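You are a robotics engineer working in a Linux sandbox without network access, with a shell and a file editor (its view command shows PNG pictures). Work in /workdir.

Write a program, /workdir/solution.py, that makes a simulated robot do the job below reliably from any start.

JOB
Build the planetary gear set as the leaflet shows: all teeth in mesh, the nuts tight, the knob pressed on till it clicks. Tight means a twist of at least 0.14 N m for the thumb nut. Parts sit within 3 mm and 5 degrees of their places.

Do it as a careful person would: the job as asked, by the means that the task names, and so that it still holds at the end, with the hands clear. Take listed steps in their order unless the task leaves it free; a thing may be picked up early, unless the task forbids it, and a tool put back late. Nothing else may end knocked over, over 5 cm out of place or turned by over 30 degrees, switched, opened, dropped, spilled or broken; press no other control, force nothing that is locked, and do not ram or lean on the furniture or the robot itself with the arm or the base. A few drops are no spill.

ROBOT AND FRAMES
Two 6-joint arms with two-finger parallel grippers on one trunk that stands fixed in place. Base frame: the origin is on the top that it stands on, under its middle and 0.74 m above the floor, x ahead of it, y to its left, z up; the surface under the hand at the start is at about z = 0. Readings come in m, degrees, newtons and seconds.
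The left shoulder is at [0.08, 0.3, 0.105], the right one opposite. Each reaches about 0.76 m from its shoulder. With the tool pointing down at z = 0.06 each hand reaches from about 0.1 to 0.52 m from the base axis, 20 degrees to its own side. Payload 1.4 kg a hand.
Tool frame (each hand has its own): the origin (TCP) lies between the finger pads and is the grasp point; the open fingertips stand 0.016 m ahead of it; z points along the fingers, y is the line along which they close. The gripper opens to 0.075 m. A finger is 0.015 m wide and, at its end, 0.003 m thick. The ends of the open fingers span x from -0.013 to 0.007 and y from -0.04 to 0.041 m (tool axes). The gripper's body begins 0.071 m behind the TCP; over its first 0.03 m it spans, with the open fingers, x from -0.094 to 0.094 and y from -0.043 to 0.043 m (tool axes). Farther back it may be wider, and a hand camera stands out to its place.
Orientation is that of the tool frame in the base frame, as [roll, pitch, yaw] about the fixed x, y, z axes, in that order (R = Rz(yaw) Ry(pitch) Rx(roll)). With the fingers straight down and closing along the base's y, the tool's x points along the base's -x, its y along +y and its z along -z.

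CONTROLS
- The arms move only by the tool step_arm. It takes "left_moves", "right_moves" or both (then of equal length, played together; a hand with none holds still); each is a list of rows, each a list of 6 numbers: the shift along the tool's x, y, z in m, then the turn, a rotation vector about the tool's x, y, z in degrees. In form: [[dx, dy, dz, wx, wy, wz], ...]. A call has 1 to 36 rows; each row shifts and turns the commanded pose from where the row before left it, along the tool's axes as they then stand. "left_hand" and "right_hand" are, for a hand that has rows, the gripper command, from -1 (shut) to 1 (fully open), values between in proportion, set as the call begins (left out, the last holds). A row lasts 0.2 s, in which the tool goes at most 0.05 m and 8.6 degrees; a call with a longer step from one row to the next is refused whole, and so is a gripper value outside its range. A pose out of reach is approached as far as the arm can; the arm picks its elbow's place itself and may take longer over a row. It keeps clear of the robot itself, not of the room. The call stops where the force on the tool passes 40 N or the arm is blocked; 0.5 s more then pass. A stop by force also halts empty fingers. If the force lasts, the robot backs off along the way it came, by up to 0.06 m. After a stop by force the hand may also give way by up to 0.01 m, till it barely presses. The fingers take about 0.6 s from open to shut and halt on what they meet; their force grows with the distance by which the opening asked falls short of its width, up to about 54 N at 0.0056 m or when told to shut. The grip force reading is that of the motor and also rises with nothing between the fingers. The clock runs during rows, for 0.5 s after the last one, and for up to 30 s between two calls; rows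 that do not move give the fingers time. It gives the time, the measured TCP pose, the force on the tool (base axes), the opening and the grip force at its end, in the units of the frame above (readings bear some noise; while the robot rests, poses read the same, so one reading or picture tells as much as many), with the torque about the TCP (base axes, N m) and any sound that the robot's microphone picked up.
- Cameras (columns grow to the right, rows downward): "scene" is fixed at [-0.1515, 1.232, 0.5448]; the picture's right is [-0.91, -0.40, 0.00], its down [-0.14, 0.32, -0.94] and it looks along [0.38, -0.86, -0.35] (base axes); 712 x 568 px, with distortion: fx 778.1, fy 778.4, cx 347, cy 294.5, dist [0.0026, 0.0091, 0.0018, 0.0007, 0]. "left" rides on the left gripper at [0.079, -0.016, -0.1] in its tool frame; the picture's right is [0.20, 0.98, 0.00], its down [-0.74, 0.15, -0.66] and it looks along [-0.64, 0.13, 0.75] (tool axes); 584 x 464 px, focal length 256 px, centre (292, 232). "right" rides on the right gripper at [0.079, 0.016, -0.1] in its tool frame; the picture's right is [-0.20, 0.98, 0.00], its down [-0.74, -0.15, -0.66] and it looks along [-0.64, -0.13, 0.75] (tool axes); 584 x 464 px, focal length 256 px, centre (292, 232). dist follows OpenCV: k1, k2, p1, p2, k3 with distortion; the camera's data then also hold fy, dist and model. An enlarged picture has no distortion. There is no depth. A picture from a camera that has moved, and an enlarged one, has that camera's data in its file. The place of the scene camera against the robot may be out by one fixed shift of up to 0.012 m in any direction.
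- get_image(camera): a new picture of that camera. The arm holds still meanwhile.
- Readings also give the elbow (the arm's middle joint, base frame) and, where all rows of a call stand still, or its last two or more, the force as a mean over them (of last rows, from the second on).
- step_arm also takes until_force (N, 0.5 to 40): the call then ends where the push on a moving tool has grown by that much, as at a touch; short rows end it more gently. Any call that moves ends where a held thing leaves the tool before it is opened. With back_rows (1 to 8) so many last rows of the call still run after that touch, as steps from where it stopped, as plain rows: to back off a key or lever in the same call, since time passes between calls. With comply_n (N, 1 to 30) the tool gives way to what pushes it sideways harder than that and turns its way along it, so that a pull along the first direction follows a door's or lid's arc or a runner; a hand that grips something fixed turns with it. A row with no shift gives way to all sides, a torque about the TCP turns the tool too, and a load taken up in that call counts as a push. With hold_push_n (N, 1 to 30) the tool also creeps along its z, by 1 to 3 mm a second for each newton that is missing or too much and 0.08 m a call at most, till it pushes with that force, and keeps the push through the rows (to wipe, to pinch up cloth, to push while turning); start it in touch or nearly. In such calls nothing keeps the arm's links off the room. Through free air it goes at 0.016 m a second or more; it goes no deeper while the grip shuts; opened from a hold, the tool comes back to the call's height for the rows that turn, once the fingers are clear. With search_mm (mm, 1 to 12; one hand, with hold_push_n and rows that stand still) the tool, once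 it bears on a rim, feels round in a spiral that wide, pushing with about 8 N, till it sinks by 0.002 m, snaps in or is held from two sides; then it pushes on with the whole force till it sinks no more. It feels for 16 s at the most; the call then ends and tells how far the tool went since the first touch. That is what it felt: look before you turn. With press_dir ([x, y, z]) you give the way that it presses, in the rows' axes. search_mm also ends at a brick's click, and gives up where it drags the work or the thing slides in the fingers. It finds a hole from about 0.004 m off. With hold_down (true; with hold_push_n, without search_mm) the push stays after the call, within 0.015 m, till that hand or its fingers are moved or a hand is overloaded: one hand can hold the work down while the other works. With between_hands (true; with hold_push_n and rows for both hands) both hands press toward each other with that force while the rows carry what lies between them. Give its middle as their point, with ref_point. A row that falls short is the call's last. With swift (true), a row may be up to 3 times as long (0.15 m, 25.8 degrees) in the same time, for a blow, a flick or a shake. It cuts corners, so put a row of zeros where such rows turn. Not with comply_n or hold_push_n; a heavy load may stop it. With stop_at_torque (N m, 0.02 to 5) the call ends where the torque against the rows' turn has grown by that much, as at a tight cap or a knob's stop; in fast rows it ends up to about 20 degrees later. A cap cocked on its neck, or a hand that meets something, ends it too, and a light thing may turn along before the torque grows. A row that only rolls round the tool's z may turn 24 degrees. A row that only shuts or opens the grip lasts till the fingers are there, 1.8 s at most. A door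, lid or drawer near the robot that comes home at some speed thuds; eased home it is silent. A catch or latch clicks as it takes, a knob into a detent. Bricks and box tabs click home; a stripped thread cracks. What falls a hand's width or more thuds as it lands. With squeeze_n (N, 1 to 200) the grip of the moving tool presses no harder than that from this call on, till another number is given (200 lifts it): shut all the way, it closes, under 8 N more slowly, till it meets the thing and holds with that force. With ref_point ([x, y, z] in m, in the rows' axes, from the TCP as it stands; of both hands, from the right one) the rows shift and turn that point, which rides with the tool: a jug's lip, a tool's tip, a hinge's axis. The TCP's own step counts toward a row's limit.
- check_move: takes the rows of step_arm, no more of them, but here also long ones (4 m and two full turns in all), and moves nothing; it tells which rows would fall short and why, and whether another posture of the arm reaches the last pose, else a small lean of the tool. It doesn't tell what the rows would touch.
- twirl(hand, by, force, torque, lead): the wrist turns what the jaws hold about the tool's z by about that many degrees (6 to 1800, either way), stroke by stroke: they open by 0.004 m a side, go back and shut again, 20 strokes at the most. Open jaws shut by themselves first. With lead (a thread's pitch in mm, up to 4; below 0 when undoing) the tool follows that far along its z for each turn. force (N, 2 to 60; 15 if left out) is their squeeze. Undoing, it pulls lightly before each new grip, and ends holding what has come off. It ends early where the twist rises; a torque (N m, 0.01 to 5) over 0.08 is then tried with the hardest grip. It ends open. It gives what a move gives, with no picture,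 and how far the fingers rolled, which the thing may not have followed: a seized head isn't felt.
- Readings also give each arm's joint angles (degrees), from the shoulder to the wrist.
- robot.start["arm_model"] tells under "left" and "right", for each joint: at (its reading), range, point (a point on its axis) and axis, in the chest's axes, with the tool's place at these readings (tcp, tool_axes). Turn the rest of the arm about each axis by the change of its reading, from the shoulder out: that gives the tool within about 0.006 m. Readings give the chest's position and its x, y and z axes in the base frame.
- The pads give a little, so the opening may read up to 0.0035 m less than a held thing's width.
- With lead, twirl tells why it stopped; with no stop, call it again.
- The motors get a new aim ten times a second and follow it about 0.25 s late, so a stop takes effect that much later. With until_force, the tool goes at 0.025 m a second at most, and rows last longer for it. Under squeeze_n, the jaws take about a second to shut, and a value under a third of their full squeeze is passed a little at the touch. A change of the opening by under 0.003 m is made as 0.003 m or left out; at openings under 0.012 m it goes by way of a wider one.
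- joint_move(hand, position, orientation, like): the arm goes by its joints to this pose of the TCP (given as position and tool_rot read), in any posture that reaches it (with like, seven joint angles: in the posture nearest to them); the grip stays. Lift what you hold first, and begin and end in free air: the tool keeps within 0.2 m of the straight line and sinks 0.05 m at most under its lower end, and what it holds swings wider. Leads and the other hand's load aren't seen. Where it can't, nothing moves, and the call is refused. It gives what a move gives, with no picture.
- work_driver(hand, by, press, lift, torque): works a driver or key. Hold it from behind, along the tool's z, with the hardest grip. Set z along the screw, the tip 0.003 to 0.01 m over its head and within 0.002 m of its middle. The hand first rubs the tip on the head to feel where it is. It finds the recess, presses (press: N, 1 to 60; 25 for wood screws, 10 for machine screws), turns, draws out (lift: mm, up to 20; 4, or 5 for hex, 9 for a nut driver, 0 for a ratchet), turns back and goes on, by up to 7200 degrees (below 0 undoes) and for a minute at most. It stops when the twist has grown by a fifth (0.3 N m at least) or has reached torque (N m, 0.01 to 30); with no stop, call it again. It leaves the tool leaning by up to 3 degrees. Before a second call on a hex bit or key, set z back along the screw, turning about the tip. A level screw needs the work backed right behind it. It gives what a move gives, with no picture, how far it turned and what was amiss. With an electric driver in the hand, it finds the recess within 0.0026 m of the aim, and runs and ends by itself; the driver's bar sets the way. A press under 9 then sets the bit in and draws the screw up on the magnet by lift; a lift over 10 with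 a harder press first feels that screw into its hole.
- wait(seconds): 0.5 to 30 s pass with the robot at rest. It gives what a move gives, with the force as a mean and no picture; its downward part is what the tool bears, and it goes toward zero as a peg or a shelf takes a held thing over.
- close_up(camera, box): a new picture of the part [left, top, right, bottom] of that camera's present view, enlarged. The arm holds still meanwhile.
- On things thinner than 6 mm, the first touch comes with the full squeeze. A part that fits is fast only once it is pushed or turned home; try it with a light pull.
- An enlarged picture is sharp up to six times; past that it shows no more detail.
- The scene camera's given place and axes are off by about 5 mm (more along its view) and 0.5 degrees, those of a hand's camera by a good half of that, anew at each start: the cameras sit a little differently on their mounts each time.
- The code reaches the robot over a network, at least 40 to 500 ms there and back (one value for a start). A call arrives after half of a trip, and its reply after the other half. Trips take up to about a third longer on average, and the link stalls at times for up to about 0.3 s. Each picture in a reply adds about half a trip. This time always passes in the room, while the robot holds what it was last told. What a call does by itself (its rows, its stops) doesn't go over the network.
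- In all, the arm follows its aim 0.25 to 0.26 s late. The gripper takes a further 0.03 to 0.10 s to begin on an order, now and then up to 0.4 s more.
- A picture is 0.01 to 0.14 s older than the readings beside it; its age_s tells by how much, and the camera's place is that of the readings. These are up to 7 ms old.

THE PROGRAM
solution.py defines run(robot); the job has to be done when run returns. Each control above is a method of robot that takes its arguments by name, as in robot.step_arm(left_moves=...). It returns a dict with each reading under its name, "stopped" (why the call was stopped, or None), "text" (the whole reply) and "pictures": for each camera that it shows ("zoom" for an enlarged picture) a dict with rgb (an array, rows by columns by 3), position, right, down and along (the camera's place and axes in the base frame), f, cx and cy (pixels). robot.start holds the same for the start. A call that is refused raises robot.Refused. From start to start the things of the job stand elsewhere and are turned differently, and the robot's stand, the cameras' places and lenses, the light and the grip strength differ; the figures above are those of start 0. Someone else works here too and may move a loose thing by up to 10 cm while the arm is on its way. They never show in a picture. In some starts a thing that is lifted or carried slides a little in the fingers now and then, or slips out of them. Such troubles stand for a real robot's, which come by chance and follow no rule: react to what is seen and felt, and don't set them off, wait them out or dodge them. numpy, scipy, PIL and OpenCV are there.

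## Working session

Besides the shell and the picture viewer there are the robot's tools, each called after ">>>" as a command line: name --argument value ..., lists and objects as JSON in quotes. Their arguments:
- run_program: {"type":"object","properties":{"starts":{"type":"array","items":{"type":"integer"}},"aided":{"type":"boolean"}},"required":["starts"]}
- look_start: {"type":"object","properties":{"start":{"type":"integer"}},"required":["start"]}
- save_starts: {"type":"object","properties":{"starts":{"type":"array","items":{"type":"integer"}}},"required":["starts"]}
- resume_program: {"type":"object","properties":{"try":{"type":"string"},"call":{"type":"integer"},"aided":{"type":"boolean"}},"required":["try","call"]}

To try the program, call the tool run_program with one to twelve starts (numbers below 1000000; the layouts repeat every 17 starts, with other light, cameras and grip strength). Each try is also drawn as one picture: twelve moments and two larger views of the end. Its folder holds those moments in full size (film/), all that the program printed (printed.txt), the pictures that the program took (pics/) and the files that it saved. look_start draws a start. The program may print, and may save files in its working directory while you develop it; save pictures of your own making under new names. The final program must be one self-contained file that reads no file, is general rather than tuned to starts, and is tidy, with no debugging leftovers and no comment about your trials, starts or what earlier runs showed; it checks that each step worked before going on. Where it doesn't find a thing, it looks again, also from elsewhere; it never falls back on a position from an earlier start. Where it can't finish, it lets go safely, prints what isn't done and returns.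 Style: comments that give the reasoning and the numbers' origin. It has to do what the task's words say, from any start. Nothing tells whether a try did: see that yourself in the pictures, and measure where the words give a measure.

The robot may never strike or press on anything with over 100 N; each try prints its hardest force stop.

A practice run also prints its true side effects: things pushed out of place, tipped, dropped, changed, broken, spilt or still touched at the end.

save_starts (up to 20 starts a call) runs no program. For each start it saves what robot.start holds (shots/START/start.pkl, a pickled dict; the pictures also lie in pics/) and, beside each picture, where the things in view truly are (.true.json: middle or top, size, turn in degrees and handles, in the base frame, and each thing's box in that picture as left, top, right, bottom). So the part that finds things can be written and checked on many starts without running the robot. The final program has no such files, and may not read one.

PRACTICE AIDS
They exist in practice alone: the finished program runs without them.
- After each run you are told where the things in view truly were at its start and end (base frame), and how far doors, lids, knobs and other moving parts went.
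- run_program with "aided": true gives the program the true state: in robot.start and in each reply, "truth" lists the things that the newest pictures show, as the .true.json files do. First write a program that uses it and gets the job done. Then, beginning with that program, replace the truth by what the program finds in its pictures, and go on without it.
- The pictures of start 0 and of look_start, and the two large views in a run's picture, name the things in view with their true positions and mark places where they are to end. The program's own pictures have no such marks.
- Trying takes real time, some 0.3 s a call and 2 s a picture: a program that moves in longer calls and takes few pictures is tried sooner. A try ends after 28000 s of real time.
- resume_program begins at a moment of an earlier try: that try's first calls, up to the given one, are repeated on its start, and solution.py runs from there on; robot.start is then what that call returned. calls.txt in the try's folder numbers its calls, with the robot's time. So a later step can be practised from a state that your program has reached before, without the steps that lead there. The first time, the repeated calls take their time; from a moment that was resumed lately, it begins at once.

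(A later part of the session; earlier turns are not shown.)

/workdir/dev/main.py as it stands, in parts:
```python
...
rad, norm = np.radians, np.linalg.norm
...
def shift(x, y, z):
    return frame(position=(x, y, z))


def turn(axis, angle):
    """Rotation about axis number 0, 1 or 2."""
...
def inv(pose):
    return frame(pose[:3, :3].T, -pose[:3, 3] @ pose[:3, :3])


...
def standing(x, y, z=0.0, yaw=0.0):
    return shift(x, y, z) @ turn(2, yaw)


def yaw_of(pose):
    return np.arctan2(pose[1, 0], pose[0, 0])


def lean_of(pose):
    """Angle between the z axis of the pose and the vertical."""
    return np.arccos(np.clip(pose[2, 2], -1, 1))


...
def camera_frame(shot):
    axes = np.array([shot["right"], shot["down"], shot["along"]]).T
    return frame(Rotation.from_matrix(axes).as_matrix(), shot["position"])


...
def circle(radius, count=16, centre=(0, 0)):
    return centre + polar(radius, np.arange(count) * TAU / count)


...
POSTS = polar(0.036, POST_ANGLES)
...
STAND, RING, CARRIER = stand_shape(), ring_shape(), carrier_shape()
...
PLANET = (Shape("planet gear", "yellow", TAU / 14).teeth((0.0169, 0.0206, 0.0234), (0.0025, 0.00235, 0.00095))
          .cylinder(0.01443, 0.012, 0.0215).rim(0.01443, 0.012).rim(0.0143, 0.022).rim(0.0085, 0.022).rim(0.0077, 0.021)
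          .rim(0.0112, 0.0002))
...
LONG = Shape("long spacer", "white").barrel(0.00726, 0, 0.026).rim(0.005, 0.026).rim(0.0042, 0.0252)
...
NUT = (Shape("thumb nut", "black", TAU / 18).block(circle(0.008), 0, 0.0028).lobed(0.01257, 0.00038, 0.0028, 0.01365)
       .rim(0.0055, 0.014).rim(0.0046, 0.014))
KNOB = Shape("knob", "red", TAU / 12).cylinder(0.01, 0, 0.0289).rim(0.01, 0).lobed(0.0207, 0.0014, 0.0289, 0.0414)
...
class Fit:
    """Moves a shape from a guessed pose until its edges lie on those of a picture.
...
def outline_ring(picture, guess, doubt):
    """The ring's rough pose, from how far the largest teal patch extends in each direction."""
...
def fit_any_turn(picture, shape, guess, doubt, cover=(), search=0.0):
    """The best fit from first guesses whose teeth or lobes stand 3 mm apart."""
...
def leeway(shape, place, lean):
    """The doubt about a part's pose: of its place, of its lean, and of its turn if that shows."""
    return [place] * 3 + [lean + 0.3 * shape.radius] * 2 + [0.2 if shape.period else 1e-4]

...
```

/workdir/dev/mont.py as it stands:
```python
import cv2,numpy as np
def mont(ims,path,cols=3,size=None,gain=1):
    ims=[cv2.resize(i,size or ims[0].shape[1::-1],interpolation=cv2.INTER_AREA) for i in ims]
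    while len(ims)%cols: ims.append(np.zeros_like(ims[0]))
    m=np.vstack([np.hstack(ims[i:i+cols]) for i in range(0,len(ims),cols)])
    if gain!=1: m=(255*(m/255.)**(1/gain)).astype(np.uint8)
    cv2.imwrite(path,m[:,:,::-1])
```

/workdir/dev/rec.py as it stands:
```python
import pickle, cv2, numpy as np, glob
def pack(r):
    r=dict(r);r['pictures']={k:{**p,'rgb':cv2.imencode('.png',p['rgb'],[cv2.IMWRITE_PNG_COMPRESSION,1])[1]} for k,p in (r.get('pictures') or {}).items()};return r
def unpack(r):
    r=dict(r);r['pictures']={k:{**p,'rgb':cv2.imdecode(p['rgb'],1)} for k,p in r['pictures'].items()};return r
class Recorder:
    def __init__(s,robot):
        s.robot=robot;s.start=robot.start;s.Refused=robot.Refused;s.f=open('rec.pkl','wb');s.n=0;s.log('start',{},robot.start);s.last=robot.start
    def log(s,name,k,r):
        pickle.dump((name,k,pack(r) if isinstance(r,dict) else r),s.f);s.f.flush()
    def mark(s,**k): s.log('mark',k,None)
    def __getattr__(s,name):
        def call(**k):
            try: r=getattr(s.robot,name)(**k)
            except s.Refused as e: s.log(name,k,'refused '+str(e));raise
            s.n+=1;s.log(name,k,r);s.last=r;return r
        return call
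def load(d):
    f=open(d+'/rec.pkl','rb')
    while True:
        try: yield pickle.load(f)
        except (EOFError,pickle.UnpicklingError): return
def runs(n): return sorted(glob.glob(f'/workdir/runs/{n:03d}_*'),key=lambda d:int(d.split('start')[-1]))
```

View /workdir/runs/038_start124/film.png

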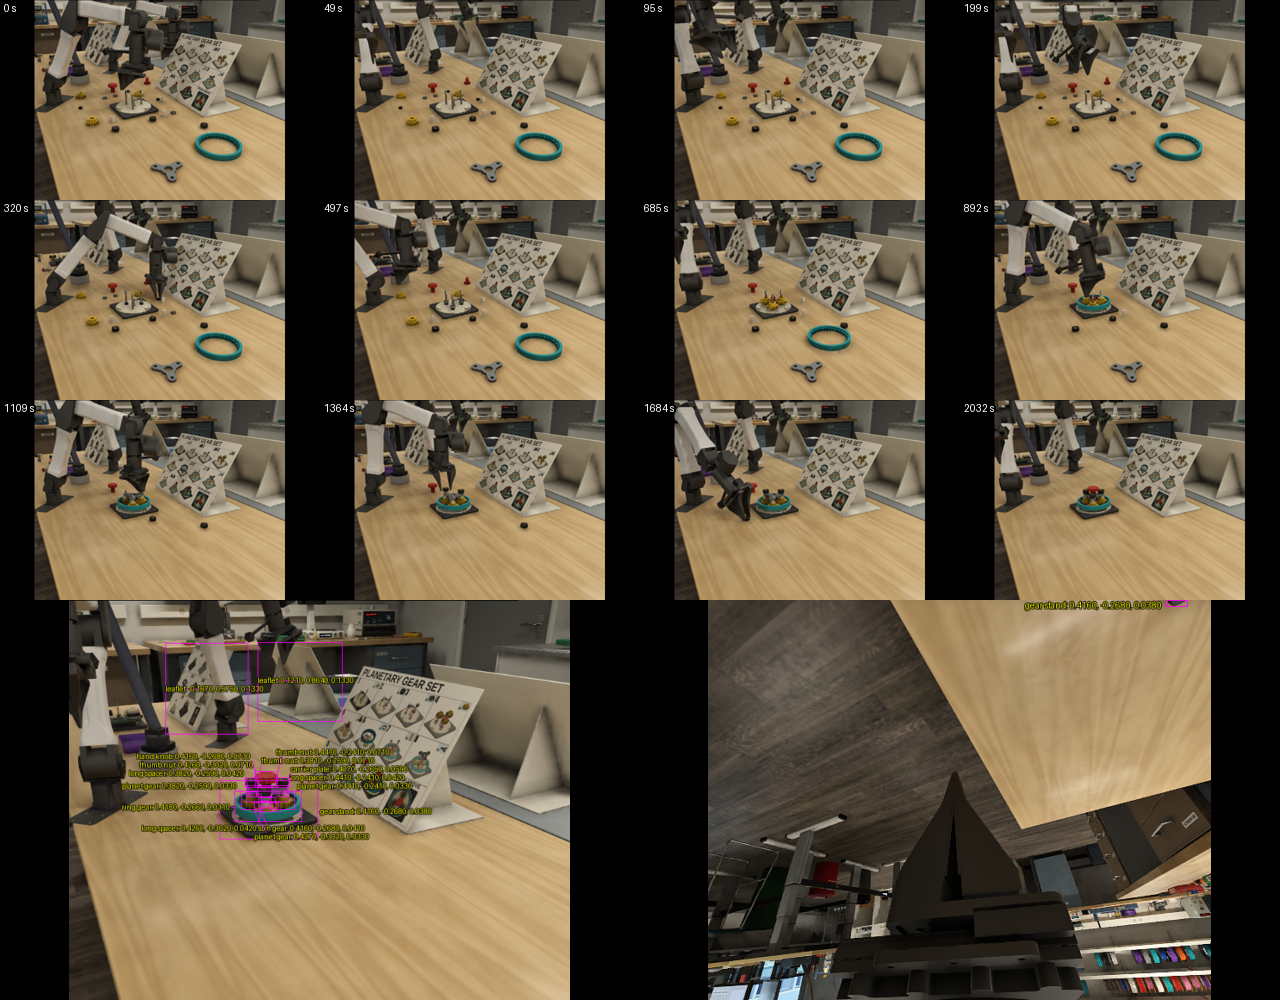

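```bash
cd /workdir/runs/038_start124; ls; ls film; ls pics | tail -8; cat pics/$(ls pics | grep json | tail -1); echo; tail -22 calls.txt | cut -c1-170
```

```text
calls.txt
film
film.png
pics
printed.txt
solution.py
00_0s.png
01_49s.png
02_95s.png
03_199s.png
04_320s.png
05_497s.png
06_685s.png
07_892s.png
08_1109s.png
09_1364s.png
10_1684s.png
11_2032s.png
994_zoom.json
994_zoom.png
996_zoom.json
996_zoom.png
997_zoom.json
997_zoom.png
999_zoom.json
999_zoom.png
{"position": [0.1033, -0.0522, 0.3476], "right": [0.6219, 0.7032, 0.3446], "down": [0.4195, -0.6708, 0.6116], "along": [0.6612, -0.2358, -0.7122], "f": 512.1, "cx": 584.0, "cy": 464.0, "age_s": 0.066}
1105 1994.7 s close_up
1106 1996.3 s step_arm
1107 1997.5 s step_arm
1108 1999.2 s step_arm
1109 2000.8 s step_arm
1110 2002.4 s step_arm
1111 2004.0 s step_arm
1112 2005.7 s step_arm
1113 2007.3 s step_arm
1114 2009.0 s step_arm
1115 2010.6 s step_arm
1116 2012.2 s step_arm
1117 2014.0 s step_arm
1118 2015.7 s step_arm
1119 2017.8 s step_arm
1120 2019.6 s step_arm
1121 2021.2 s step_arm
1122 2022.7 s step_arm
1123 2024.1 s step_arm
1124 2026.3 s step_arm
1125 2027.5 s step_arm
1126 2031.7 s step_arm
```

```bash
cd /workdir/dev; cat > ringm.py <<'E'
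import sys,glob,json,os
from main import *
from sv import draw
from mont import mont
class P(Picture):
    def __init__(s,path):
        j=json.load(open(path[:-4]+'.json'));s.rgb=cv2.imread(path)[:,:,::-1].copy();s.f=j['f'];s.centre=np.array([j['cx'],j['cy']])-.5
        s.size=np.array(s.rgb.shape[1::-1]);s.cam=camera_frame(j);s.width=0
    camera=property(lambda s:s.cam)
    tool=property(lambda s:shift(0,0,5))
ims=[]
for a in sys.argv[2:]:
    st,x,y,yaw=a.split(',');d='/workdir/runs/%s_start%s'%(sys.argv[1],st)
    fs=sorted(glob.glob(d+'/pics/*_zoom.png'),key=lambda f:int(os.path.basename(f).split('_')[0]))
    g=standing(float(x),float(y),0,rad(float(yaw)));out=[]
    for f in fs[-5:]:
        p=P(f)
        if p.f>900: continue
        best=None
        for z in(0,-.015,.015):
          for off in np.vstack([(0,0),circle(.02,6)]):
            r=Fit(p,RING,outline_ring(p,shift(*off,.022+z)@g,np.array([.03,.03,.03,.1,.1,.01])),leeway(RING,.01,.05))
            if best is None or r.quality>best.quality: best=r
          if best.quality>.5: break
        r=fit_any_turn(p,RING,best.pose,leeway(RING,.003,.02))
        pose=r.pose@turn(2,yaw_of(inv(r.pose)@g))@shift(0,0,-.022)
        for k in range(3):
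            cover=[(RING.solids,r.pose),(CARRIER.solids,pose@shift(0,0,.055)),(KNOB.solids,pose@shift(0,0,.053))]+[(sh.solids,pose@shift(*c,z)) for c in POSTS for sh,z in((PLANET,.022),(LONG,.029),(NUT,.064))]
            s=Fit(p,STAND,pose,(.003,.003,.002,.01,.01,.08),cover,reach=(.006,.003,.002)[k]);pose=s.pose
        r=fit_any_turn(p,RING,r.pose,leeway(RING,.003,.02),cover[1:])
        e=inv(s.pose)@r.pose
        if s.quality>.6 and r.quality>.5: out.append('(%.1f %.1f z%.1f lean %.1f q%.2f/%.2f)'%(*e[:3,3]*1e3,np.degrees(lean_of(e)),s.quality,r.quality));im=p.rgb
    print(st,*out);ims.append(im)
mont(ims,'a.png',4,size=(400,318),gain=1.3)
E
python ringm.py 038 119,.32,.087,-87 120,.464,-.309,-45 121,.446,-.383,-48 122,.336,-.434,64 123,.323,-.177,-44 124,.416,-.268,-43 125,.38,-.301,-42 126,.372,.195,176 127,.398,-.385,34 128,.187,-.415,66 129,.349,-.331,-47 130,.31,.164,-96
```

```text
119 (-0.5 -0.7 z22.5 lean 0.8 q0.77/0.57) (0.7 0.4 z23.1 lean 0.3 q0.91/0.89)
120 (0.3 0.8 z22.8 lean 0.2 q0.77/0.94) (0.9 0.9 z23.1 lean 1.7 q0.78/0.88)
121 (0.2 1.2 z22.8 lean 0.2 q0.78/0.90)
122 (0.1 -0.0 z22.7 lean 0.1 q0.79/0.98) (3.0 -1.9 z28.6 lean 2.0 q0.68/0.56)
123 (-1.5 -1.6 z24.0 lean 3.4 q0.69/0.50) (0.2 -0.2 z22.9 lean 0.2 q0.83/0.91)
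124 (-0.1 1.4 z22.7 lean 0.0 q0.88/0.89) (-1.2 1.0 z22.2 lean 0.9 q0.71/0.55)
125
126 (2.0 -0.4 z27.6 lean 2.3 q0.67/0.51)
127 (-2.4 3.6 z29.9 lean 0.2 q0.71/0.50) (-0.7 0.2 z23.0 lean 0.5 q0.78/0.86)
128 (0.9 2.4 z27.5 lean 0.7 q0.61/0.56) (2.2 3.2 z28.2 lean 3.2 q0.70/0.53)
129 (-2.4 0.8 z28.2 lean 2.4 q0.75/0.52)
130 (0.8 1.4 z22.6 lean 0.3 q0.84/0.86) (0.8 1.4 z22.7 lean 0.2 q0.84/0.90)
```

View /workdir/dev/a.png

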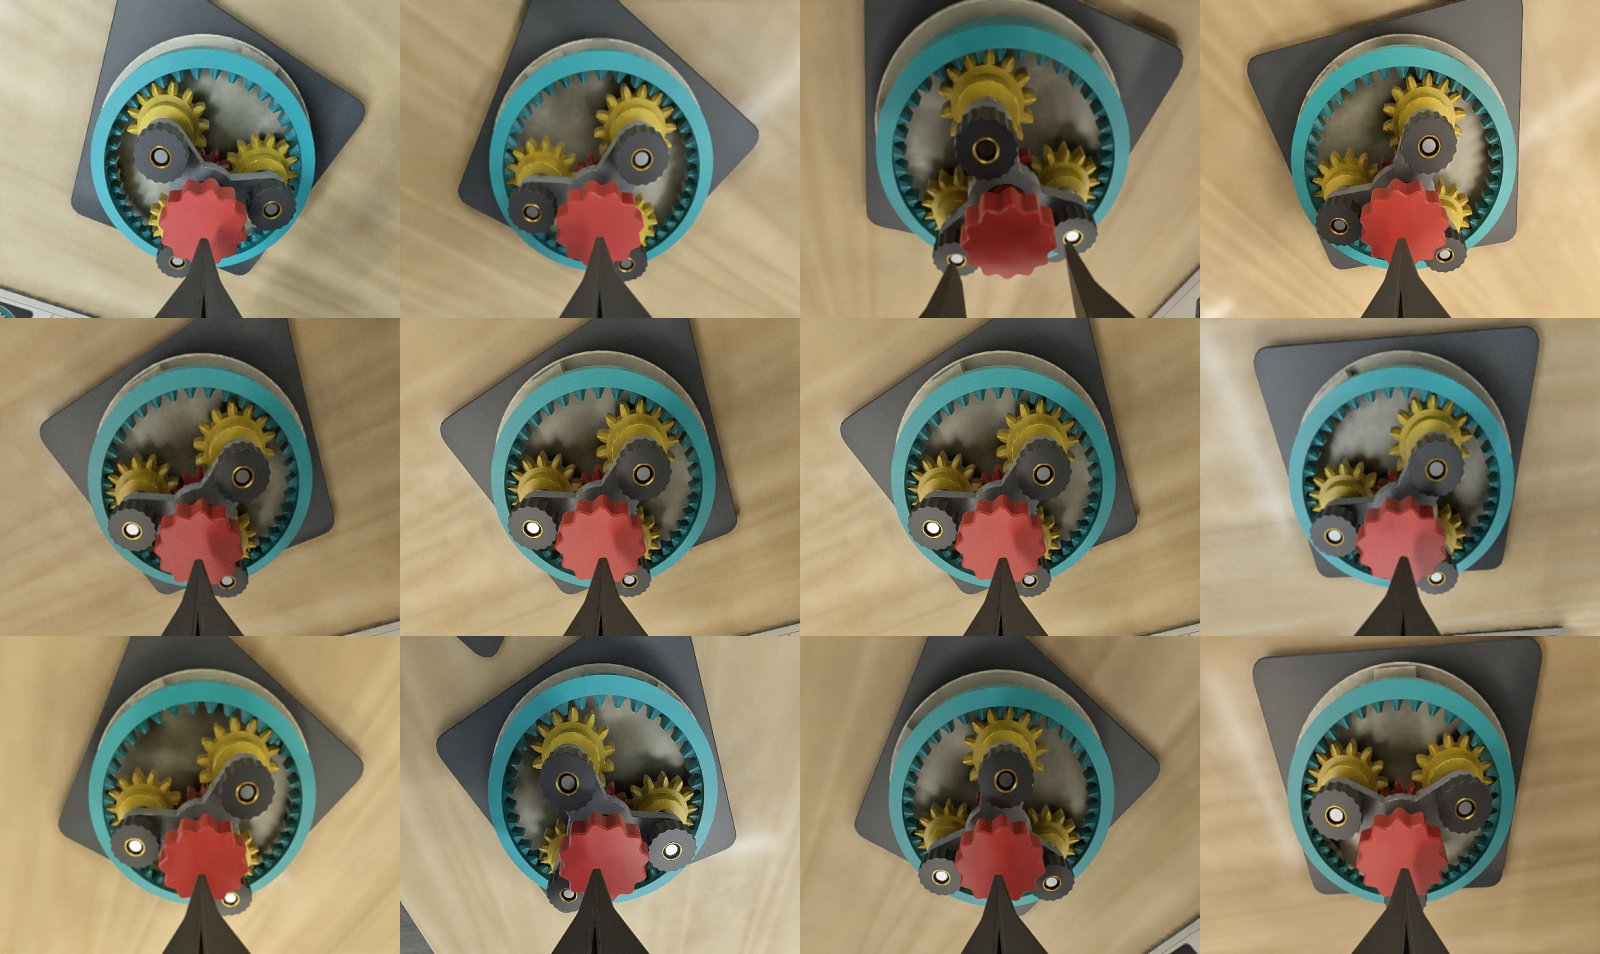

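```bash
cd /workdir/dev; python - <<'E'
import glob,cv2
from mont import mont
ims=[]
for d in sorted(glob.glob('/workdir/runs/038_*')):
    im=cv2.imread(sorted(glob.glob(d+'/film/11_*'))[0])[:,:,::-1].copy();cv2.putText(im,d[-3:],(6,40),0,1.3,(255,255,0),3);ims.append(im)
mont(ims,'b.png',4,size=(400,318),gain=1.3)
E
```

```text
(no output)
```

View /workdir/dev/b.png

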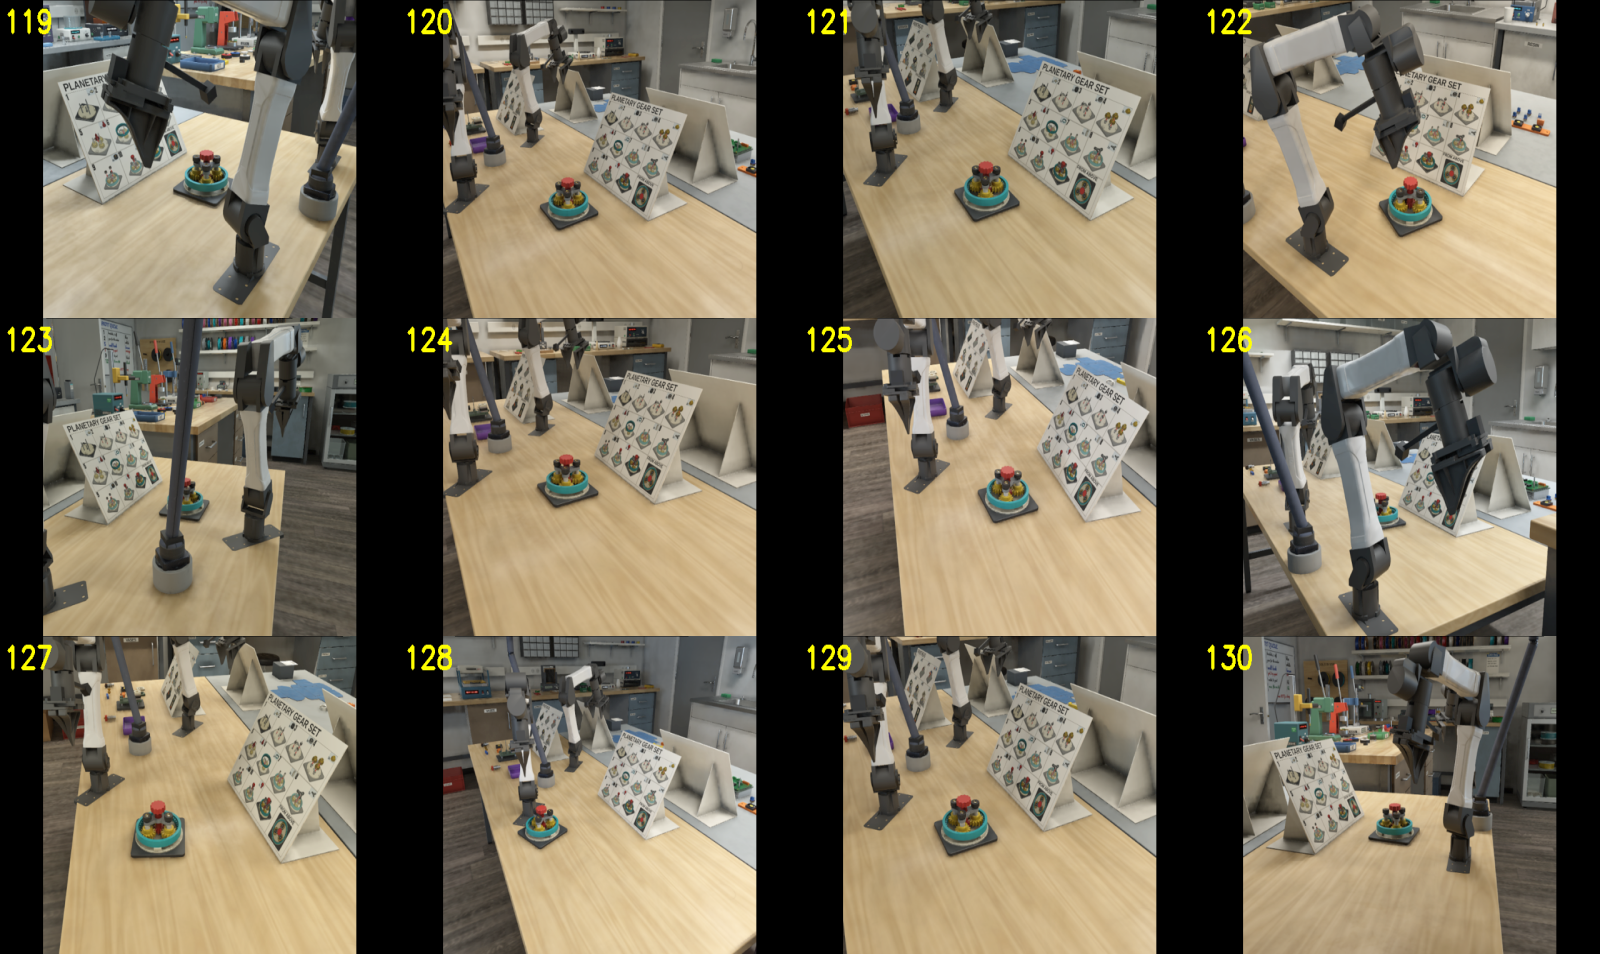

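>>> run_program --starts '[131,132,133,134,135,137,138,148,149,150,151,152]' --aided false

```text
start 131: the program ran to its end; ended at 1734 s after 1068 calls; force stops 0; side effects: none; picture: runs/039_start131/film.png
truly, at the start (base frame, m): gear stand middle [0.431, -0.287, 0.038], turned -40.0 degrees; short spacer middle [0.373, -0.388, 0.004], turned -138.0 degrees; sealed bearing middle [0.254, -0.201, 0.004], turned -87.0 degrees; planet gear middle [0.227, -0.01, 0.011], turned -131.0 degrees; sun gear middle [0.394, -0.133, 0.019], turned -60.0 degrees; long spacer middle [0.505, -0.553, 0.013], turned -154.0 degrees; short spacer middle [0.463, -0.065, 0.004], turned 79.0 degrees; sealed bearing middle [0.035, -0.11, 0.004], turned 30.0 degrees; ring gear middle [0.744, -0.402, 0.009], turned -105.0 degrees; planet gear middle [0.278, -0.066, 0.011], turned 159.0 degrees; long spacer middle [0.236, -0.293, 0.013], turned -84.0 degrees; short spacer middle [0.17, -0.282, 0.004], turned 101.0 degrees; sealed bearing middle [0.185, 0.024, 0.004], turned -141.0 degrees; planet gear middle [0.102, 0.059, 0.011], turned 30.0 degrees; long spacer middle [0.406, -0.417, 0.013], turned 113.0 degrees; carrier plate middle [0.68, -0.574, 0.004], turned -129.0 degrees
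truly, at the end (base frame, m): gear stand middle [0.431, -0.285, 0.038], turned -39.0 degrees; planet gear middle [0.396, -0.279, 0.033], turned 170.0 degrees; sun gear middle [0.431, -0.284, 0.041], turned 10.0 degrees; long spacer middle [0.444, -0.318, 0.042], turned -120.0 degrees; ring gear middle [0.432, -0.285, 0.031], turned -104.0 degrees; planet gear middle [0.453, -0.257, 0.033], turned 119.0 degrees; long spacer middle [0.453, -0.256, 0.042], turned -79.0 degrees; planet gear middle [0.444, -0.318, 0.033], turned -32.0 degrees; long spacer middle [0.396, -0.279, 0.042], turned 149.0 degrees; carrier plate middle [0.434, -0.293, 0.059], turned -159.0 degrees; thumb nut middle [0.395, -0.279, 0.071], turned 7.0 degrees; thumb nut middle [0.453, -0.256, 0.071], turned -133.0 degrees; thumb nut middle [0.444, -0.318, 0.071], turned -173.0 degrees; hand knob middle [0.431, -0.284, 0.073], turned 97.0 degrees; leaflet middle [-0.202, 0.611, 0.133], turned -45.0 degrees
Trying again: the bearing has to be taken another way
The gear set is built: nuts tight, knob clicked on.

start 132: the program ran to its end; ended at 1936 s after 1362 calls; force stops 0; side effects: none; picture: runs/039_start132/film.png
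truly, at the start (base frame, m): gear stand middle [0.447, -0.326, 0.038], turned -50.0 degrees; short spacer middle [0.379, -0.528, 0.004], turned 0.0 degrees; sealed bearing middle [0.542, -0.211, 0.004], turned 96.0 degrees; planet gear middle [0.462, -0.1, 0.011], turned 95.0 degrees; sun gear middle [0.185, -0.05, 0.019], turned -37.0 degrees; long spacer middle [0.494, -0.151, 0.013], turned 149.0 degrees; short spacer middle [0.25, -0.369, 0.004], turned -92.0 degrees; sealed bearing middle [0.354, -0.194, 0.004], turned -4.0 degrees; ring gear middle [0.807, -0.389, 0.009], turned 109.0 degrees; planet gear middle [0.273, -0.433, 0.011], turned -107.0 degrees; long spacer middle [0.498, -0.435, 0.013], turned -166.0 degrees; short spacer middle [0.532, -0.408, 0.004], turned 45.0 degrees; sealed bearing middle [0.432, 0.036, 0.004], turned 25.0 degrees; planet gear middle [0.219, -0.237, 0.011], turned 8.0 degrees; long spacer middle [0.595, -0.22, 0.013], turned -150.0 degrees; carrier plate middle [0.663, -0.581, 0.004], turned 176.0 degrees
truly, at the end (base frame, m): gear stand middle [0.447, -0.325, 0.038], turned -50.0 degrees; planet gear middle [0.413, -0.314, 0.033], turned 55.0 degrees; sun gear middle [0.447, -0.326, 0.041], turned -70.0 degrees; long spacer middle [0.475, -0.302, 0.042], turned 147.0 degrees; ring gear middle [0.446, -0.324, 0.031], turned 75.0 degrees; planet gear middle [0.474, -0.302, 0.033], turned -71.0 degrees; long spacer middle [0.413, -0.313, 0.042], turned -106.0 degrees; planet gear middle [0.453, -0.36, 0.033], turned -49.0 degrees; long spacer middle [0.453, -0.361, 0.042], turned -152.0 degrees; carrier plate middle [0.448, -0.335, 0.059], turned -170.0 degrees; thumb nut middle [0.474, -0.302, 0.071], turned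 -129.0 degrees; thumb nut middle [0.453, -0.361, 0.071], turned -19.0 degrees; thumb nut middle [0.413, -0.313, 0.071], turned 25.0 degrees; hand knob middle [0.447, -0.326, 0.073], turned -65.0 degrees; leaflet middle [-0.167, 0.575, 0.133], turned -45.0 degrees; leaflet middle [0.121, 0.864, 0.133], turned 135.0 degrees
Trying again: the planet gear is not as it was seen
The gear set is built: nuts tight, knob clicked on.

start 133: the program ran to its end; ended at 1627 s after 1022 calls; force stops 0; side effects: none; picture: runs/039_start133/film.png
truly, at the start (base frame, m): gear stand middle [0.293, 0.074, 0.038], turned -94.0 degrees; short spacer middle [0.354, 0.219, 0.004], turned -156.0 degrees; sealed bearing middle [0.319, 0.268, 0.004], turned 165.0 degrees; planet gear middle [0.22, 0.423, 0.011], turned -59.0 degrees; sun gear middle [0.46, 0.299, 0.019], turned 42.0 degrees; long spacer middle [0.165, 0.155, 0.013], turned -122.0 degrees; sealed bearing middle [0.204, 0.186, 0.004], turned -179.0 degrees; ring gear middle [0.519, -0.239, 0.009], turned -13.0 degrees; planet gear middle [0.173, 0.28, 0.011], turned 110.0 degrees; long spacer middle [0.477, -0.045, 0.013], turned 85.0 degrees; short spacer middle [0.431, 0.099, 0.004], turned 146.0 degrees; sealed bearing middle [0.414, 0.031, 0.004], turned -114.0 degrees; planet gear middle [0.44, 0.159, 0.011], turned 134.0 degrees; long spacer middle [0.411, -0.136, 0.013], turned -125.0 degrees; carrier plate middle [0.185, -0.223, 0.004], turned 112.0 degrees; thumb nut middle [0.414, -0.022, 0.007], turned -149.0 degrees
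truly, at the end (base frame, m): gear stand middle [0.295, 0.074, 0.038], turned -96.0 degrees; short spacer middle [0.331, 0.07, 0.018], turned -111.0 degrees; sealed bearing middle [0.281, 0.107, 0.025], turned -72.0 degrees; planet gear middle [0.281, 0.106, 0.033], turned -146.0 degrees; sun gear middle [0.295, 0.074, 0.041], turned 97.0 degrees; long spacer middle [0.331, 0.07, 0.042], turned -101.0 degrees; ring gear middle [0.296, 0.073, 0.031], turned -38.0 degrees; planet gear middle [0.331, 0.07, 0.033], turned 35.0 degrees; long spacer middle [0.28, 0.106, 0.042], turned 93.0 degrees; short spacer middle [0.274, 0.044, 0.018], turned 106.0 degrees; planet gear middle [0.274, 0.045, 0.033], turned 38.0 degrees; long spacer middle [0.274, 0.045, 0.042], turned -119.0 degrees; carrier plate middle [0.29, 0.067, 0.059], turned 144.0 degrees; thumb nut middle [0.28, 0.107, 0.071], turned -140.0 degrees; thumb nut middle [0.274, 0.045, 0.071], turned 0.0 degrees; thumb nut middle [0.331, 0.07, 0.071], turned 174.0 degrees
Trying again: the short spacer is not as it was seen
Trying again: the short spacer is not as it was seen
Trying again: the short spacer is not as it was seen
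The gear set is built: nuts tight, knob clicked on.

start 134: the program ran to its end; ended at 1706 s after 848 calls; force stops 0; side effects: none; picture: runs/039_start134/film.png
truly, at the start (base frame, m): gear stand middle [0.345, -0.247, 0.038], turned 126.0 degrees; short spacer middle [0.291, -0.378, 0.004], turned 98.0 degrees; sealed bearing middle [0.191, -0.295, 0.004], turned 116.0 degrees; planet gear middle [0.035, -0.097, 0.011], turned 147.0 degrees; sun gear middle [0.327, -0.01, 0.019], turned -172.0 degrees; long spacer middle [0.399, -0.355, 0.013], turned 116.0 degrees; short spacer middle [0.354, 0.039, 0.004], turned 40.0 degrees; sealed bearing middle [0.163, -0.065, 0.004], turned 124.0 degrees; ring gear middle [0.649, -0.422, 0.009], turned 35.0 degrees; planet gear middle [0.407, -0.076, 0.011], turned 115.0 degrees; long spacer middle [0.227, -0.389, 0.013], turned -120.0 degrees; short spacer middle [0.33, 0.112, 0.004], turned -69.0 degrees; sealed bearing middle [0.496, -0.22, 0.004], turned 106.0 degrees; planet gear middle [0.229, 0.004, 0.011], turned 100.0 degrees; long spacer middle [0.58, -0.293, 0.013], turned 38.0 degrees; carrier plate middle [0.492, -0.489, 0.004], turned 71.0 degrees
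truly, at the end (base frame, m): gear stand middle [0.346, -0.247, 0.038], turned 126.0 degrees; planet gear middle [0.317, -0.268, 0.033], turned 129.0 degrees; sun gear middle [0.346, -0.247, 0.041], turned 106.0 degrees; long spacer middle [0.379, -0.262, 0.042], turned 136.0 degrees; ring gear middle [0.346, -0.248, 0.031], turned 98.0 degrees; planet gear middle [0.342, -0.212, 0.033], turned 101.0 degrees; long spacer middle [0.317, -0.268, 0.042], turned -85.0 degrees; planet gear middle [0.378, -0.262, 0.033], turned 49.0 degrees; long spacer middle [0.342, -0.211, 0.042], turned 58.0 degrees; carrier plate middle [0.338, -0.252, 0.059], turned 126.0 degrees; thumb nut middle [0.342, -0.211, 0.071], turned -103.0 degrees; thumb nut middle [0.317, -0.268, 0.071], turned -134.0 degrees; thumb nut middle [0.379, -0.262, 0.071], turned -164.0 degrees; hand knob middle [0.346, -0.247, 0.073], turned -54.0 degrees
Trying again: the bearing is not as it was seen
The gear set is built: nuts tight, knob clicked on.

start 135: the program ran to its end; ended at 1780 s after 915 calls; force stops 0; side effects: none; picture: runs/039_start135/film.png
truly, at the start (base frame, m): gear stand middle [0.301, 0.058, 0.038], turned -92.0 degrees; short spacer middle [0.395, 0.181, 0.004], turned -153.0 degrees; sealed bearing middle [0.334, -0.063, 0.004], turned 50.0 degrees; planet gear middle [0.253, 0.365, 0.011], turned 57.0 degrees; sun gear middle [0.475, 0.407, 0.019], turned 38.0 degrees; long spacer middle [0.167, 0.166, 0.013], turned 92.0 degrees; short spacer middle [0.472, -0.056, 0.004], turned -159.0 degrees; sealed bearing middle [0.307, 0.18, 0.004], turned 63.0 degrees; ring gear middle [0.52, -0.254, 0.009], turned 27.0 degrees; long spacer middle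 [0.439, -0.014, 0.013], turned -154.0 degrees; short spacer middle [0.148, 0.214, 0.004], turned 166.0 degrees; sealed bearing middle [0.232, 0.452, 0.004], turned 173.0 degrees; planet gear middle [0.361, 0.404, 0.011], turned -79.0 degrees; long spacer middle [0.345, 0.251, 0.013], turned 161.0 degrees; carrier plate middle [0.278, -0.227, 0.004], turned -101.0 degrees; hand knob middle [0.422, 0.287, 0.021], turned 36.0 degrees
truly, at the end (base frame, m): gear stand middle [0.299, 0.057, 0.038], turned -90.0 degrees; short spacer middle [0.282, 0.088, 0.018], turned -134.0 degrees; planet gear middle [0.282, 0.088, 0.033], turned 5.0 degrees; sun gear middle [0.299, 0.057, 0.041], turned -62.0 degrees; ring gear middle [0.3, 0.057, 0.031], turned 21.0 degrees; planet gear middle [0.336, 0.056, 0.033], turned 160.0 degrees; long spacer middle [0.282, 0.026, 0.042], turned -156.0 degrees; planet gear middle [0.281, 0.025, 0.033], turned -149.0 degrees; long spacer middle [0.282, 0.088, 0.042], turned 131.0 degrees; carrier plate middle [0.308, 0.057, 0.059], turned -91.0 degrees; thumb nut middle [0.335, 0.056, 0.071], turned -113.0 degrees; thumb nut middle [0.281, 0.026, 0.071], turned -140.0 degrees; thumb nut middle [0.282, 0.088, 0.071], turned 25.0 degrees; hand knob middle [0.299, 0.057, 0.073], turned 45.0 degrees
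The gear set is built: nuts tight, knob clicked on.

start 137: the program ran to its end; ended at 2026 s after 1240 calls; force stops 0; side effects: none; picture: runs/039_start137/film.png
truly, at the start (base frame, m): gear stand middle [0.463, -0.307, 0.038], turned -46.0 degrees; short spacer middle [0.284, 0.039, 0.004], turned 84.0 degrees; sealed bearing middle [0.221, -0.179, 0.004], turned 16.0 degrees; planet gear middle [0.285, -0.241, 0.011], turned -33.0 degrees; sun gear middle [0.298, -0.126, 0.019], turned 164.0 degrees; long spacer middle [0.439, -0.12, 0.013], turned 83.0 degrees; short spacer middle [0.159, -0.271, 0.004], turned -176.0 degrees; sealed bearing middle [0.385, -0.078, 0.004], turned 89.0 degrees; ring gear middle [0.823, -0.399, 0.009], turned -176.0 degrees; planet gear middle [0.366, 0.089, 0.011], turned -140.0 degrees; long spacer middle [0.377, -0.387, 0.013], turned 61.0 degrees; short spacer middle [0.361, -0.253, 0.004], turned -8.0 degrees; sealed bearing middle [0.38, -0.157, 0.004], turned 13.0 degrees; planet gear middle [0.099, -0.134, 0.011], turned -143.0 degrees; long spacer middle [0.685, -0.431, 0.013], turned 170.0 degrees; carrier plate middle [0.287, -0.495, 0.004], turned 143.0 degrees
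truly, at the end (base frame, m): gear stand middle [0.463, -0.307, 0.038], turned -46.0 degrees; planet gear middle [0.489, -0.282, 0.033], turned -32.0 degrees; sun gear middle [0.463, -0.307, 0.041], turned 169.0 degrees; long spacer middle [0.472, -0.342, 0.042], turned 22.0 degrees; ring gear middle [0.463, -0.307, 0.031], turned -145.0 degrees; planet gear middle [0.472, -0.342, 0.033], turned 149.0 degrees; long spacer middle [0.429, -0.297, 0.042], turned 87.0 degrees; planet gear middle [0.429, -0.297, 0.033], turned 121.0 degrees; long spacer middle [0.489, -0.283, 0.042], turned -171.0 degrees; carrier plate middle [0.454, -0.304, 0.059], turned 74.0 degrees; thumb nut middle [0.489, -0.282, 0.071], turned -160.0 degrees; thumb nut middle [0.471, -0.342, 0.071], turned 163.0 degrees; thumb nut middle [0.428, -0.297, 0.071], turned -137.0 degrees; hand knob middle [0.463, -0.307, 0.073], turned 89.0 degrees; leaflet middle [-0.167, 0.575, 0.133], turned -45.0 degrees; leaflet middle [0.121, 0.864, 0.133], turned 135.0 degrees
Trying again: the fingers do not get down round the planet gear
Trying again: the ring gear slipped out
The gear set is built: nuts tight, knob clicked on.

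start 138: the program ran to its end; ended at 1713 s after 1159 calls; force stops 0; side effects: none; picture: runs/039_start138/film.png
truly, at the start (base frame, m): gear stand middle [0.446, -0.383, 0.038], turned -48.0 degrees; short spacer middle [0.331, -0.106, 0.004], turned -27.0 degrees; sealed bearing middle [0.356, -0.507, 0.004], turned -44.0 degrees; planet gear middle [0.12, -0.207, 0.011], turned 122.0 degrees; sun gear middle [0.211, -0.212, 0.019], turned -54.0 degrees; long spacer middle [0.273, -0.46, 0.013], turned -59.0 degrees; short spacer middle [0.377, -0.287, 0.004], turned -77.0 degrees; sealed bearing middle [0.193, -0.123, 0.004], turned -26.0 degrees; ring gear middle [0.615, -0.499, 0.009], turned -44.0 degrees; planet gear middle [0.302, 0.019, 0.011], turned -84.0 degrees; long spacer middle [0.319, -0.438, 0.013], turned 14.0 degrees; short spacer middle [0.558, -0.293, 0.004], turned -21.0 degrees; sealed bearing middle [0.466, -0.212, 0.004], turned -83.0 degrees; planet gear middle [0.304, -0.299, 0.011], turned 65.0 degrees; long spacer middle [0.452, -0.545, 0.013], turned 131.0 degrees; carrier plate middle [0.522, -0.678, 0.004], turned 150.0 degrees
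truly, at the end (base frame, m): gear stand middle [0.445, -0.383, 0.038], turned -48.0 degrees; planet gear middle [0.412, -0.371, 0.033], turned 92.0 degrees; sun gear middle [0.445, -0.383, 0.041], turned 24.0 degrees; long spacer middle [0.473, -0.359, 0.042], turned -51.0 degrees; ring gear middle [0.446, -0.382, 0.031], turned 136.0 degrees; planet gear middle [0.453, -0.418, 0.033], turned -86.0 degrees; long spacer middle [0.412, -0.372, 0.042], turned 24.0 degrees; planet gear middle [0.472, -0.359, 0.033], turned 67.0 degrees; long spacer middle [0.453, -0.418, 0.042], turned 143.0 degrees; carrier plate middle [0.447, -0.392, 0.059], turned -168.0 degrees; thumb nut middle [0.472, -0.359, 0.071], turned 57.0 degrees; thumb nut middle [0.453, -0.418, 0.071], turned 142.0 degrees; thumb nut middle [0.411, -0.372, 0.071], turned -58.0 degrees; hand knob middle [0.445, -0.383, 0.073], turned 177.0 degrees; leaflet middle [0.121, 0.793, 0.133], turned 135.0 degrees; leaflet middle [-0.167, 0.505, 0.133], turned -45.0 degrees
Trying again: the short spacer is not as it was seen
Trying again: the planet gear lies badly in the fingers
Trying again: the right arm can't reach
The gear set is built: nuts tight, knob clicked on.

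start 148: the program ran to its end; ended at 1650 s after 1039 calls; force stops 0; side effects: none; picture: runs/039_start148/film.png
truly, at the start (base frame, m): gear stand middle [0.431, -0.287, 0.038], turned -40.0 degrees; short spacer middle [0.373, -0.388, 0.004], turned -138.0 degrees; sealed bearing middle [0.254, -0.201, 0.004], turned -87.0 degrees; planet gear middle [0.227, -0.01, 0.011], turned -131.0 degrees; sun gear middle [0.394, -0.133, 0.019], turned -60.0 degrees; long spacer middle [0.505, -0.553, 0.013], turned -154.0 degrees; short spacer middle [0.463, -0.065, 0.004], turned 79.0 degrees; sealed bearing middle [0.035, -0.11, 0.004], turned 30.0 degrees; ring gear middle [0.744, -0.402, 0.009], turned -105.0 degrees; planet gear middle [0.278, -0.066, 0.011], turned 159.0 degrees; long spacer middle [0.236, -0.293, 0.013], turned -84.0 degrees; short spacer middle [0.17, -0.282, 0.004], turned 101.0 degrees; sealed bearing middle [0.185, 0.024, 0.004], turned -141.0 degrees; planet gear middle [0.102, 0.059, 0.011], turned 30.0 degrees; long spacer middle [0.406, -0.417, 0.013], turned 113.0 degrees; carrier plate middle [0.68, -0.574, 0.004], turned -129.0 degrees
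truly, at the end (base frame, m): gear stand middle [0.431, -0.287, 0.038], turned -40.0 degrees; planet gear middle [0.396, -0.281, 0.033], turned 164.0 degrees; sun gear middle [0.431, -0.287, 0.041], turned -21.0 degrees; long spacer middle [0.443, -0.321, 0.042], turned -121.0 degrees; ring gear middle [0.432, -0.288, 0.031], turned -107.0 degrees; planet gear middle [0.454, -0.26, 0.033], turned 165.0 degrees; long spacer middle [0.454, -0.26, 0.042], turned -66.0 degrees; planet gear middle [0.443, -0.321, 0.033], turned -39.0 degrees; long spacer middle [0.396, -0.281, 0.042], turned 146.0 degrees; carrier plate middle [0.436, -0.28, 0.059], turned -40.0 degrees; thumb nut middle [0.395, -0.281, 0.071], turned 0.0 degrees; thumb nut middle [0.454, -0.26, 0.071], turned -135.0 degrees; thumb nut middle [0.443, -0.321, 0.071], turned -175.0 degrees; hand knob middle [0.431, -0.287, 0.073], turned 6.0 degrees; leaflet middle [-0.202, 0.611, 0.133], turned -45.0 degrees
Trying again: the planet gear is not as it was seen
The gear set is built: nuts tight, knob clicked on.

start 149: the program ran to its end; ended at 2151 s after 1256 calls; force stops 0; side effects: none; picture: runs/039_start149/film.png
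truly, at the start (base frame, m): gear stand middle [0.447, -0.326, 0.038], turned -50.0 degrees; short spacer middle [0.379, -0.528, 0.004], turned 0.0 degrees; sealed bearing middle [0.542, -0.211, 0.004], turned 96.0 degrees; planet gear middle [0.462, -0.1, 0.011], turned 95.0 degrees; sun gear middle [0.185, -0.05, 0.019], turned -37.0 degrees; long spacer middle [0.494, -0.151, 0.013], turned 149.0 degrees; short spacer middle [0.25, -0.369, 0.004], turned -92.0 degrees; sealed bearing middle [0.354, -0.194, 0.004], turned -4.0 degrees; ring gear middle [0.807, -0.389, 0.009], turned 109.0 degrees; planet gear middle [0.273, -0.433, 0.011], turned -107.0 degrees; long spacer middle [0.498, -0.435, 0.013], turned -166.0 degrees; short spacer middle [0.532, -0.408, 0.004], turned 45.0 degrees; sealed bearing middle [0.432, 0.036, 0.004], turned 25.0 degrees; planet gear middle [0.219, -0.237, 0.011], turned 8.0 degrees; long spacer middle [0.595, -0.22, 0.013], turned -150.0 degrees; carrier plate middle [0.663, -0.581, 0.004], turned 176.0 degrees
truly, at the end (base frame, m): gear stand middle [0.447, -0.326, 0.038], turned -50.0 degrees; planet gear middle [0.454, -0.361, 0.033], turned 58.0 degrees; sun gear middle [0.447, -0.326, 0.041], turned -73.0 degrees; long spacer middle [0.474, -0.303, 0.042], turned 118.0 degrees; ring gear middle [0.448, -0.326, 0.031], turned 55.0 degrees; planet gear middle [0.413, -0.314, 0.033], turned -71.0 degrees; long spacer middle [0.413, -0.313, 0.042], turned -137.0 degrees; planet gear middle [0.475, -0.303, 0.033], turned 3.0 degrees; long spacer middle [0.454, -0.361, 0.042], turned -167.0 degrees; carrier plate middle [0.448, -0.334, 0.059], turned -170.0 degrees; thumb nut middle [0.474, -0.302, 0.071], turned -130.0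 degrees; thumb nut middle [0.453, -0.361, 0.071], turned -19.0 degrees; thumb nut middle [0.413, -0.314, 0.071], turned 40.0 degrees; hand knob middle [0.447, -0.326, 0.073], turned -80.0 degrees; leaflet middle [-0.167, 0.575, 0.133], turned -45.0 degrees; leaflet middle [0.121, 0.864, 0.133], turned 135.0 degrees
Trying again: the planet gear is not as it was seen
The gear set is built: nuts tight, knob clicked on.

start 150: the program ran to its end; ended at 1977 s after 1017 calls; force stops 0; side effects: none; picture: runs/039_start150/film.png
truly, at the start (base frame, m): gear stand middle [0.293, 0.074, 0.038], turned -94.0 degrees; short spacer middle [0.354, 0.219, 0.004], turned -156.0 degrees; sealed bearing middle [0.319, 0.268, 0.004], turned 165.0 degrees; planet gear middle [0.22, 0.423, 0.011], turned -59.0 degrees; sun gear middle [0.46, 0.299, 0.019], turned 42.0 degrees; sealed bearing middle [0.204, 0.186, 0.004], turned -179.0 degrees; ring gear middle [0.519, -0.239, 0.009], turned -13.0 degrees; planet gear middle [0.173, 0.28, 0.011], turned 110.0 degrees; long spacer middle [0.477, -0.045, 0.013], turned 85.0 degrees; short spacer middle [0.431, 0.099, 0.004], turned 146.0 degrees; sealed bearing middle [0.414, 0.031, 0.004], turned -114.0 degrees; planet gear middle [0.44, 0.159, 0.011], turned 134.0 degrees; long spacer middle [0.411, -0.136, 0.013], turned -125.0 degrees; carrier plate middle [0.185, -0.223, 0.004], turned 112.0 degrees; thumb nut middle [0.414, -0.022, 0.007], turned -149.0 degrees; thumb nut middle [0.276, -0.303, 0.007], turned -126.0 degrees
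truly, at the end (base frame, m): gear stand middle [0.293, 0.074, 0.038], turned -94.0 degrees; short spacer middle [0.328, 0.072, 0.018], turned -179.0 degrees; sealed bearing middle [0.277, 0.106, 0.025], turned -65.0 degrees; planet gear middle [0.277, 0.106, 0.033], turned -129.0 degrees; sun gear middle [0.293, 0.074, 0.041], turned -28.0 degrees; long spacer middle [0.329, 0.071, 0.042], turned -99.0 degrees; ring gear middle [0.293, 0.075, 0.031], turned 168.0 degrees; planet gear middle [0.329, 0.071, 0.033], turned 52.0 degrees; long spacer middle [0.278, 0.106, 0.042], turned 94.0 degrees; short spacer middle [0.273, 0.044, 0.018], turned -160.0 degrees; planet gear middle [0.273, 0.044, 0.033], turned 51.0 degrees; long spacer middle [0.273, 0.044, 0.042], turned -87.0 degrees; carrier plate middle [0.288, 0.067, 0.059], turned 146.0 degrees; thumb nut middle [0.277, 0.106, 0.071], turned 176.0 degrees; thumb nut middle [0.273, 0.044, 0.071], turned 1.0 degrees; thumb nut middle [0.329, 0.071, 0.071], turned 176.0 degrees
Trying again: the ring gear slipped out
The gear set is built: nuts tight, knob clicked on.

start 151: the program ran to its end; ended at 1592 s after 859 calls; force stops 0; side effects: none; picture: runs/039_start151/film.png
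truly, at the start (base frame, m): gear stand middle [0.345, -0.247, 0.038], turned 126.0 degrees; short spacer middle [0.291, -0.378, 0.004], turned 98.0 degrees; sealed bearing middle [0.191, -0.295, 0.004], turned 116.0 degrees; planet gear middle [0.035, -0.097, 0.011], turned 147.0 degrees; sun gear middle [0.327, -0.01, 0.019], turned -172.0 degrees; long spacer middle [0.399, -0.355, 0.013], turned 116.0 degrees; sealed bearing middle [0.163, -0.065, 0.004], turned 124.0 degrees; ring gear middle [0.649, -0.422, 0.009], turned 35.0 degrees; planet gear middle [0.407, -0.076, 0.011], turned 115.0 degrees; long spacer middle [0.227, -0.389, 0.013], turned -120.0 degrees; short spacer middle [0.33, 0.112, 0.004], turned -69.0 degrees; sealed bearing middle [0.496, -0.22, 0.004], turned 106.0 degrees; planet gear middle [0.229, 0.004, 0.011], turned 100.0 degrees; long spacer middle [0.58, -0.293, 0.013], turned 38.0 degrees; carrier plate middle [0.492, -0.489, 0.004], turned 71.0 degrees; thumb nut middle [0.476, -0.131, 0.007], turned -168.0 degrees
truly, at the end (base frame, m): gear stand middle [0.346, -0.25, 0.038], turned 123.0 degrees; planet gear middle [0.317, -0.27, 0.033], turned 117.0 degrees; sun gear middle [0.346, -0.25, 0.041], turned 114.0 degrees; long spacer middle [0.379, -0.266, 0.042], turned 133.0 degrees; ring gear middle [0.347, -0.25, 0.031], turned 101.0 degrees; planet gear middle [0.345, -0.215, 0.033], turned 89.0 degrees; long spacer middle [0.317, -0.27, 0.042], turned -88.0 degrees; planet gear middle [0.378, -0.266, 0.033], turned 40.0 degrees; long spacer middle [0.345, -0.214, 0.042], turned 71.0 degrees; carrier plate middle [0.338, -0.255, 0.059], turned 123.0 degrees; thumb nut middle [0.344, -0.214, 0.071], turned -106.0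 degrees; thumb nut middle [0.316, -0.27, 0.071], turned -136.0 degrees; thumb nut middle [0.378, -0.266, 0.071], turned -96.0 degrees; hand knob middle [0.346, -0.25, 0.073], turned 33.0 degrees
Trying again: the short spacer is not as it was seen
The gear set is built: nuts tight, knob clicked on.

start 152: the program ran to its end; ended at 1434 s after 908 calls; force stops 0; side effects: none; picture: runs/039_start152/film.png
truly, at the start (base frame, m): gear stand middle [0.301, 0.058, 0.038], turned -92.0 degrees; short spacer middle [0.395, 0.181, 0.004], turned -153.0 degrees; sealed bearing middle [0.334, -0.063, 0.004], turned 50.0 degrees; planet gear middle [0.253, 0.365, 0.011], turned 57.0 degrees; sun gear middle [0.475, 0.407, 0.019], turned 38.0 degrees; long spacer middle [0.167, 0.166, 0.013], turned 92.0 degrees; short spacer middle [0.472, -0.056, 0.004], turned -159.0 degrees; sealed bearing middle [0.307, 0.18, 0.004], turned 63.0 degrees; ring gear middle [0.52, -0.254, 0.009], turned 27.0 degrees; planet gear middle [0.093, 0.153, 0.011], turned 153.0 degrees; long spacer middle [0.439, -0.014, 0.013], turned -154.0 degrees; short spacer middle [0.148, 0.214, 0.004], turned 166.0 degrees; sealed bearing middle [0.232, 0.452, 0.004], turned 173.0 degrees; planet gear middle [0.361, 0.404, 0.011], turned -79.0 degrees; long spacer middle [0.345, 0.251, 0.013], turned 161.0 degrees; carrier plate middle [0.278, -0.227, 0.004], turned -101.0 degrees
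truly, at the end (base frame, m): gear stand middle [0.3, 0.056, 0.038], turned -90.0 degrees; short spacer middle [0.282, 0.088, 0.018], turned -133.0 degrees; planet gear middle [0.282, 0.088, 0.033], turned -7.0 degrees; sun gear middle [0.3, 0.056, 0.041], turned 170.0 degrees; long spacer middle [0.336, 0.056, 0.042], turned 61.0 degrees; ring gear middle [0.3, 0.056, 0.031], turned 177.0 degrees; planet gear middle [0.336, 0.056, 0.033], turned 146.0 degrees; long spacer middle [0.281, 0.025, 0.042], turned -140.0 degrees; planet gear middle [0.281, 0.025, 0.033], turned -134.0 degrees; long spacer middle [0.282, 0.088, 0.042], turned 131.0 degrees; carrier plate middle [0.308, 0.057, 0.059], turned -91.0 degrees; thumb nut middle [0.336, 0.056, 0.071], turned -81.0 degrees; thumb nut middle [0.282, 0.025, 0.071], turned -141.0 degrees; thumb nut middle [0.282, 0.088, 0.071], turned 25.0 degrees; hand knob middle [0.3, 0.056, 0.073], turned -16.0 degrees
The gear set is built: nuts tight, knob clicked on.
```

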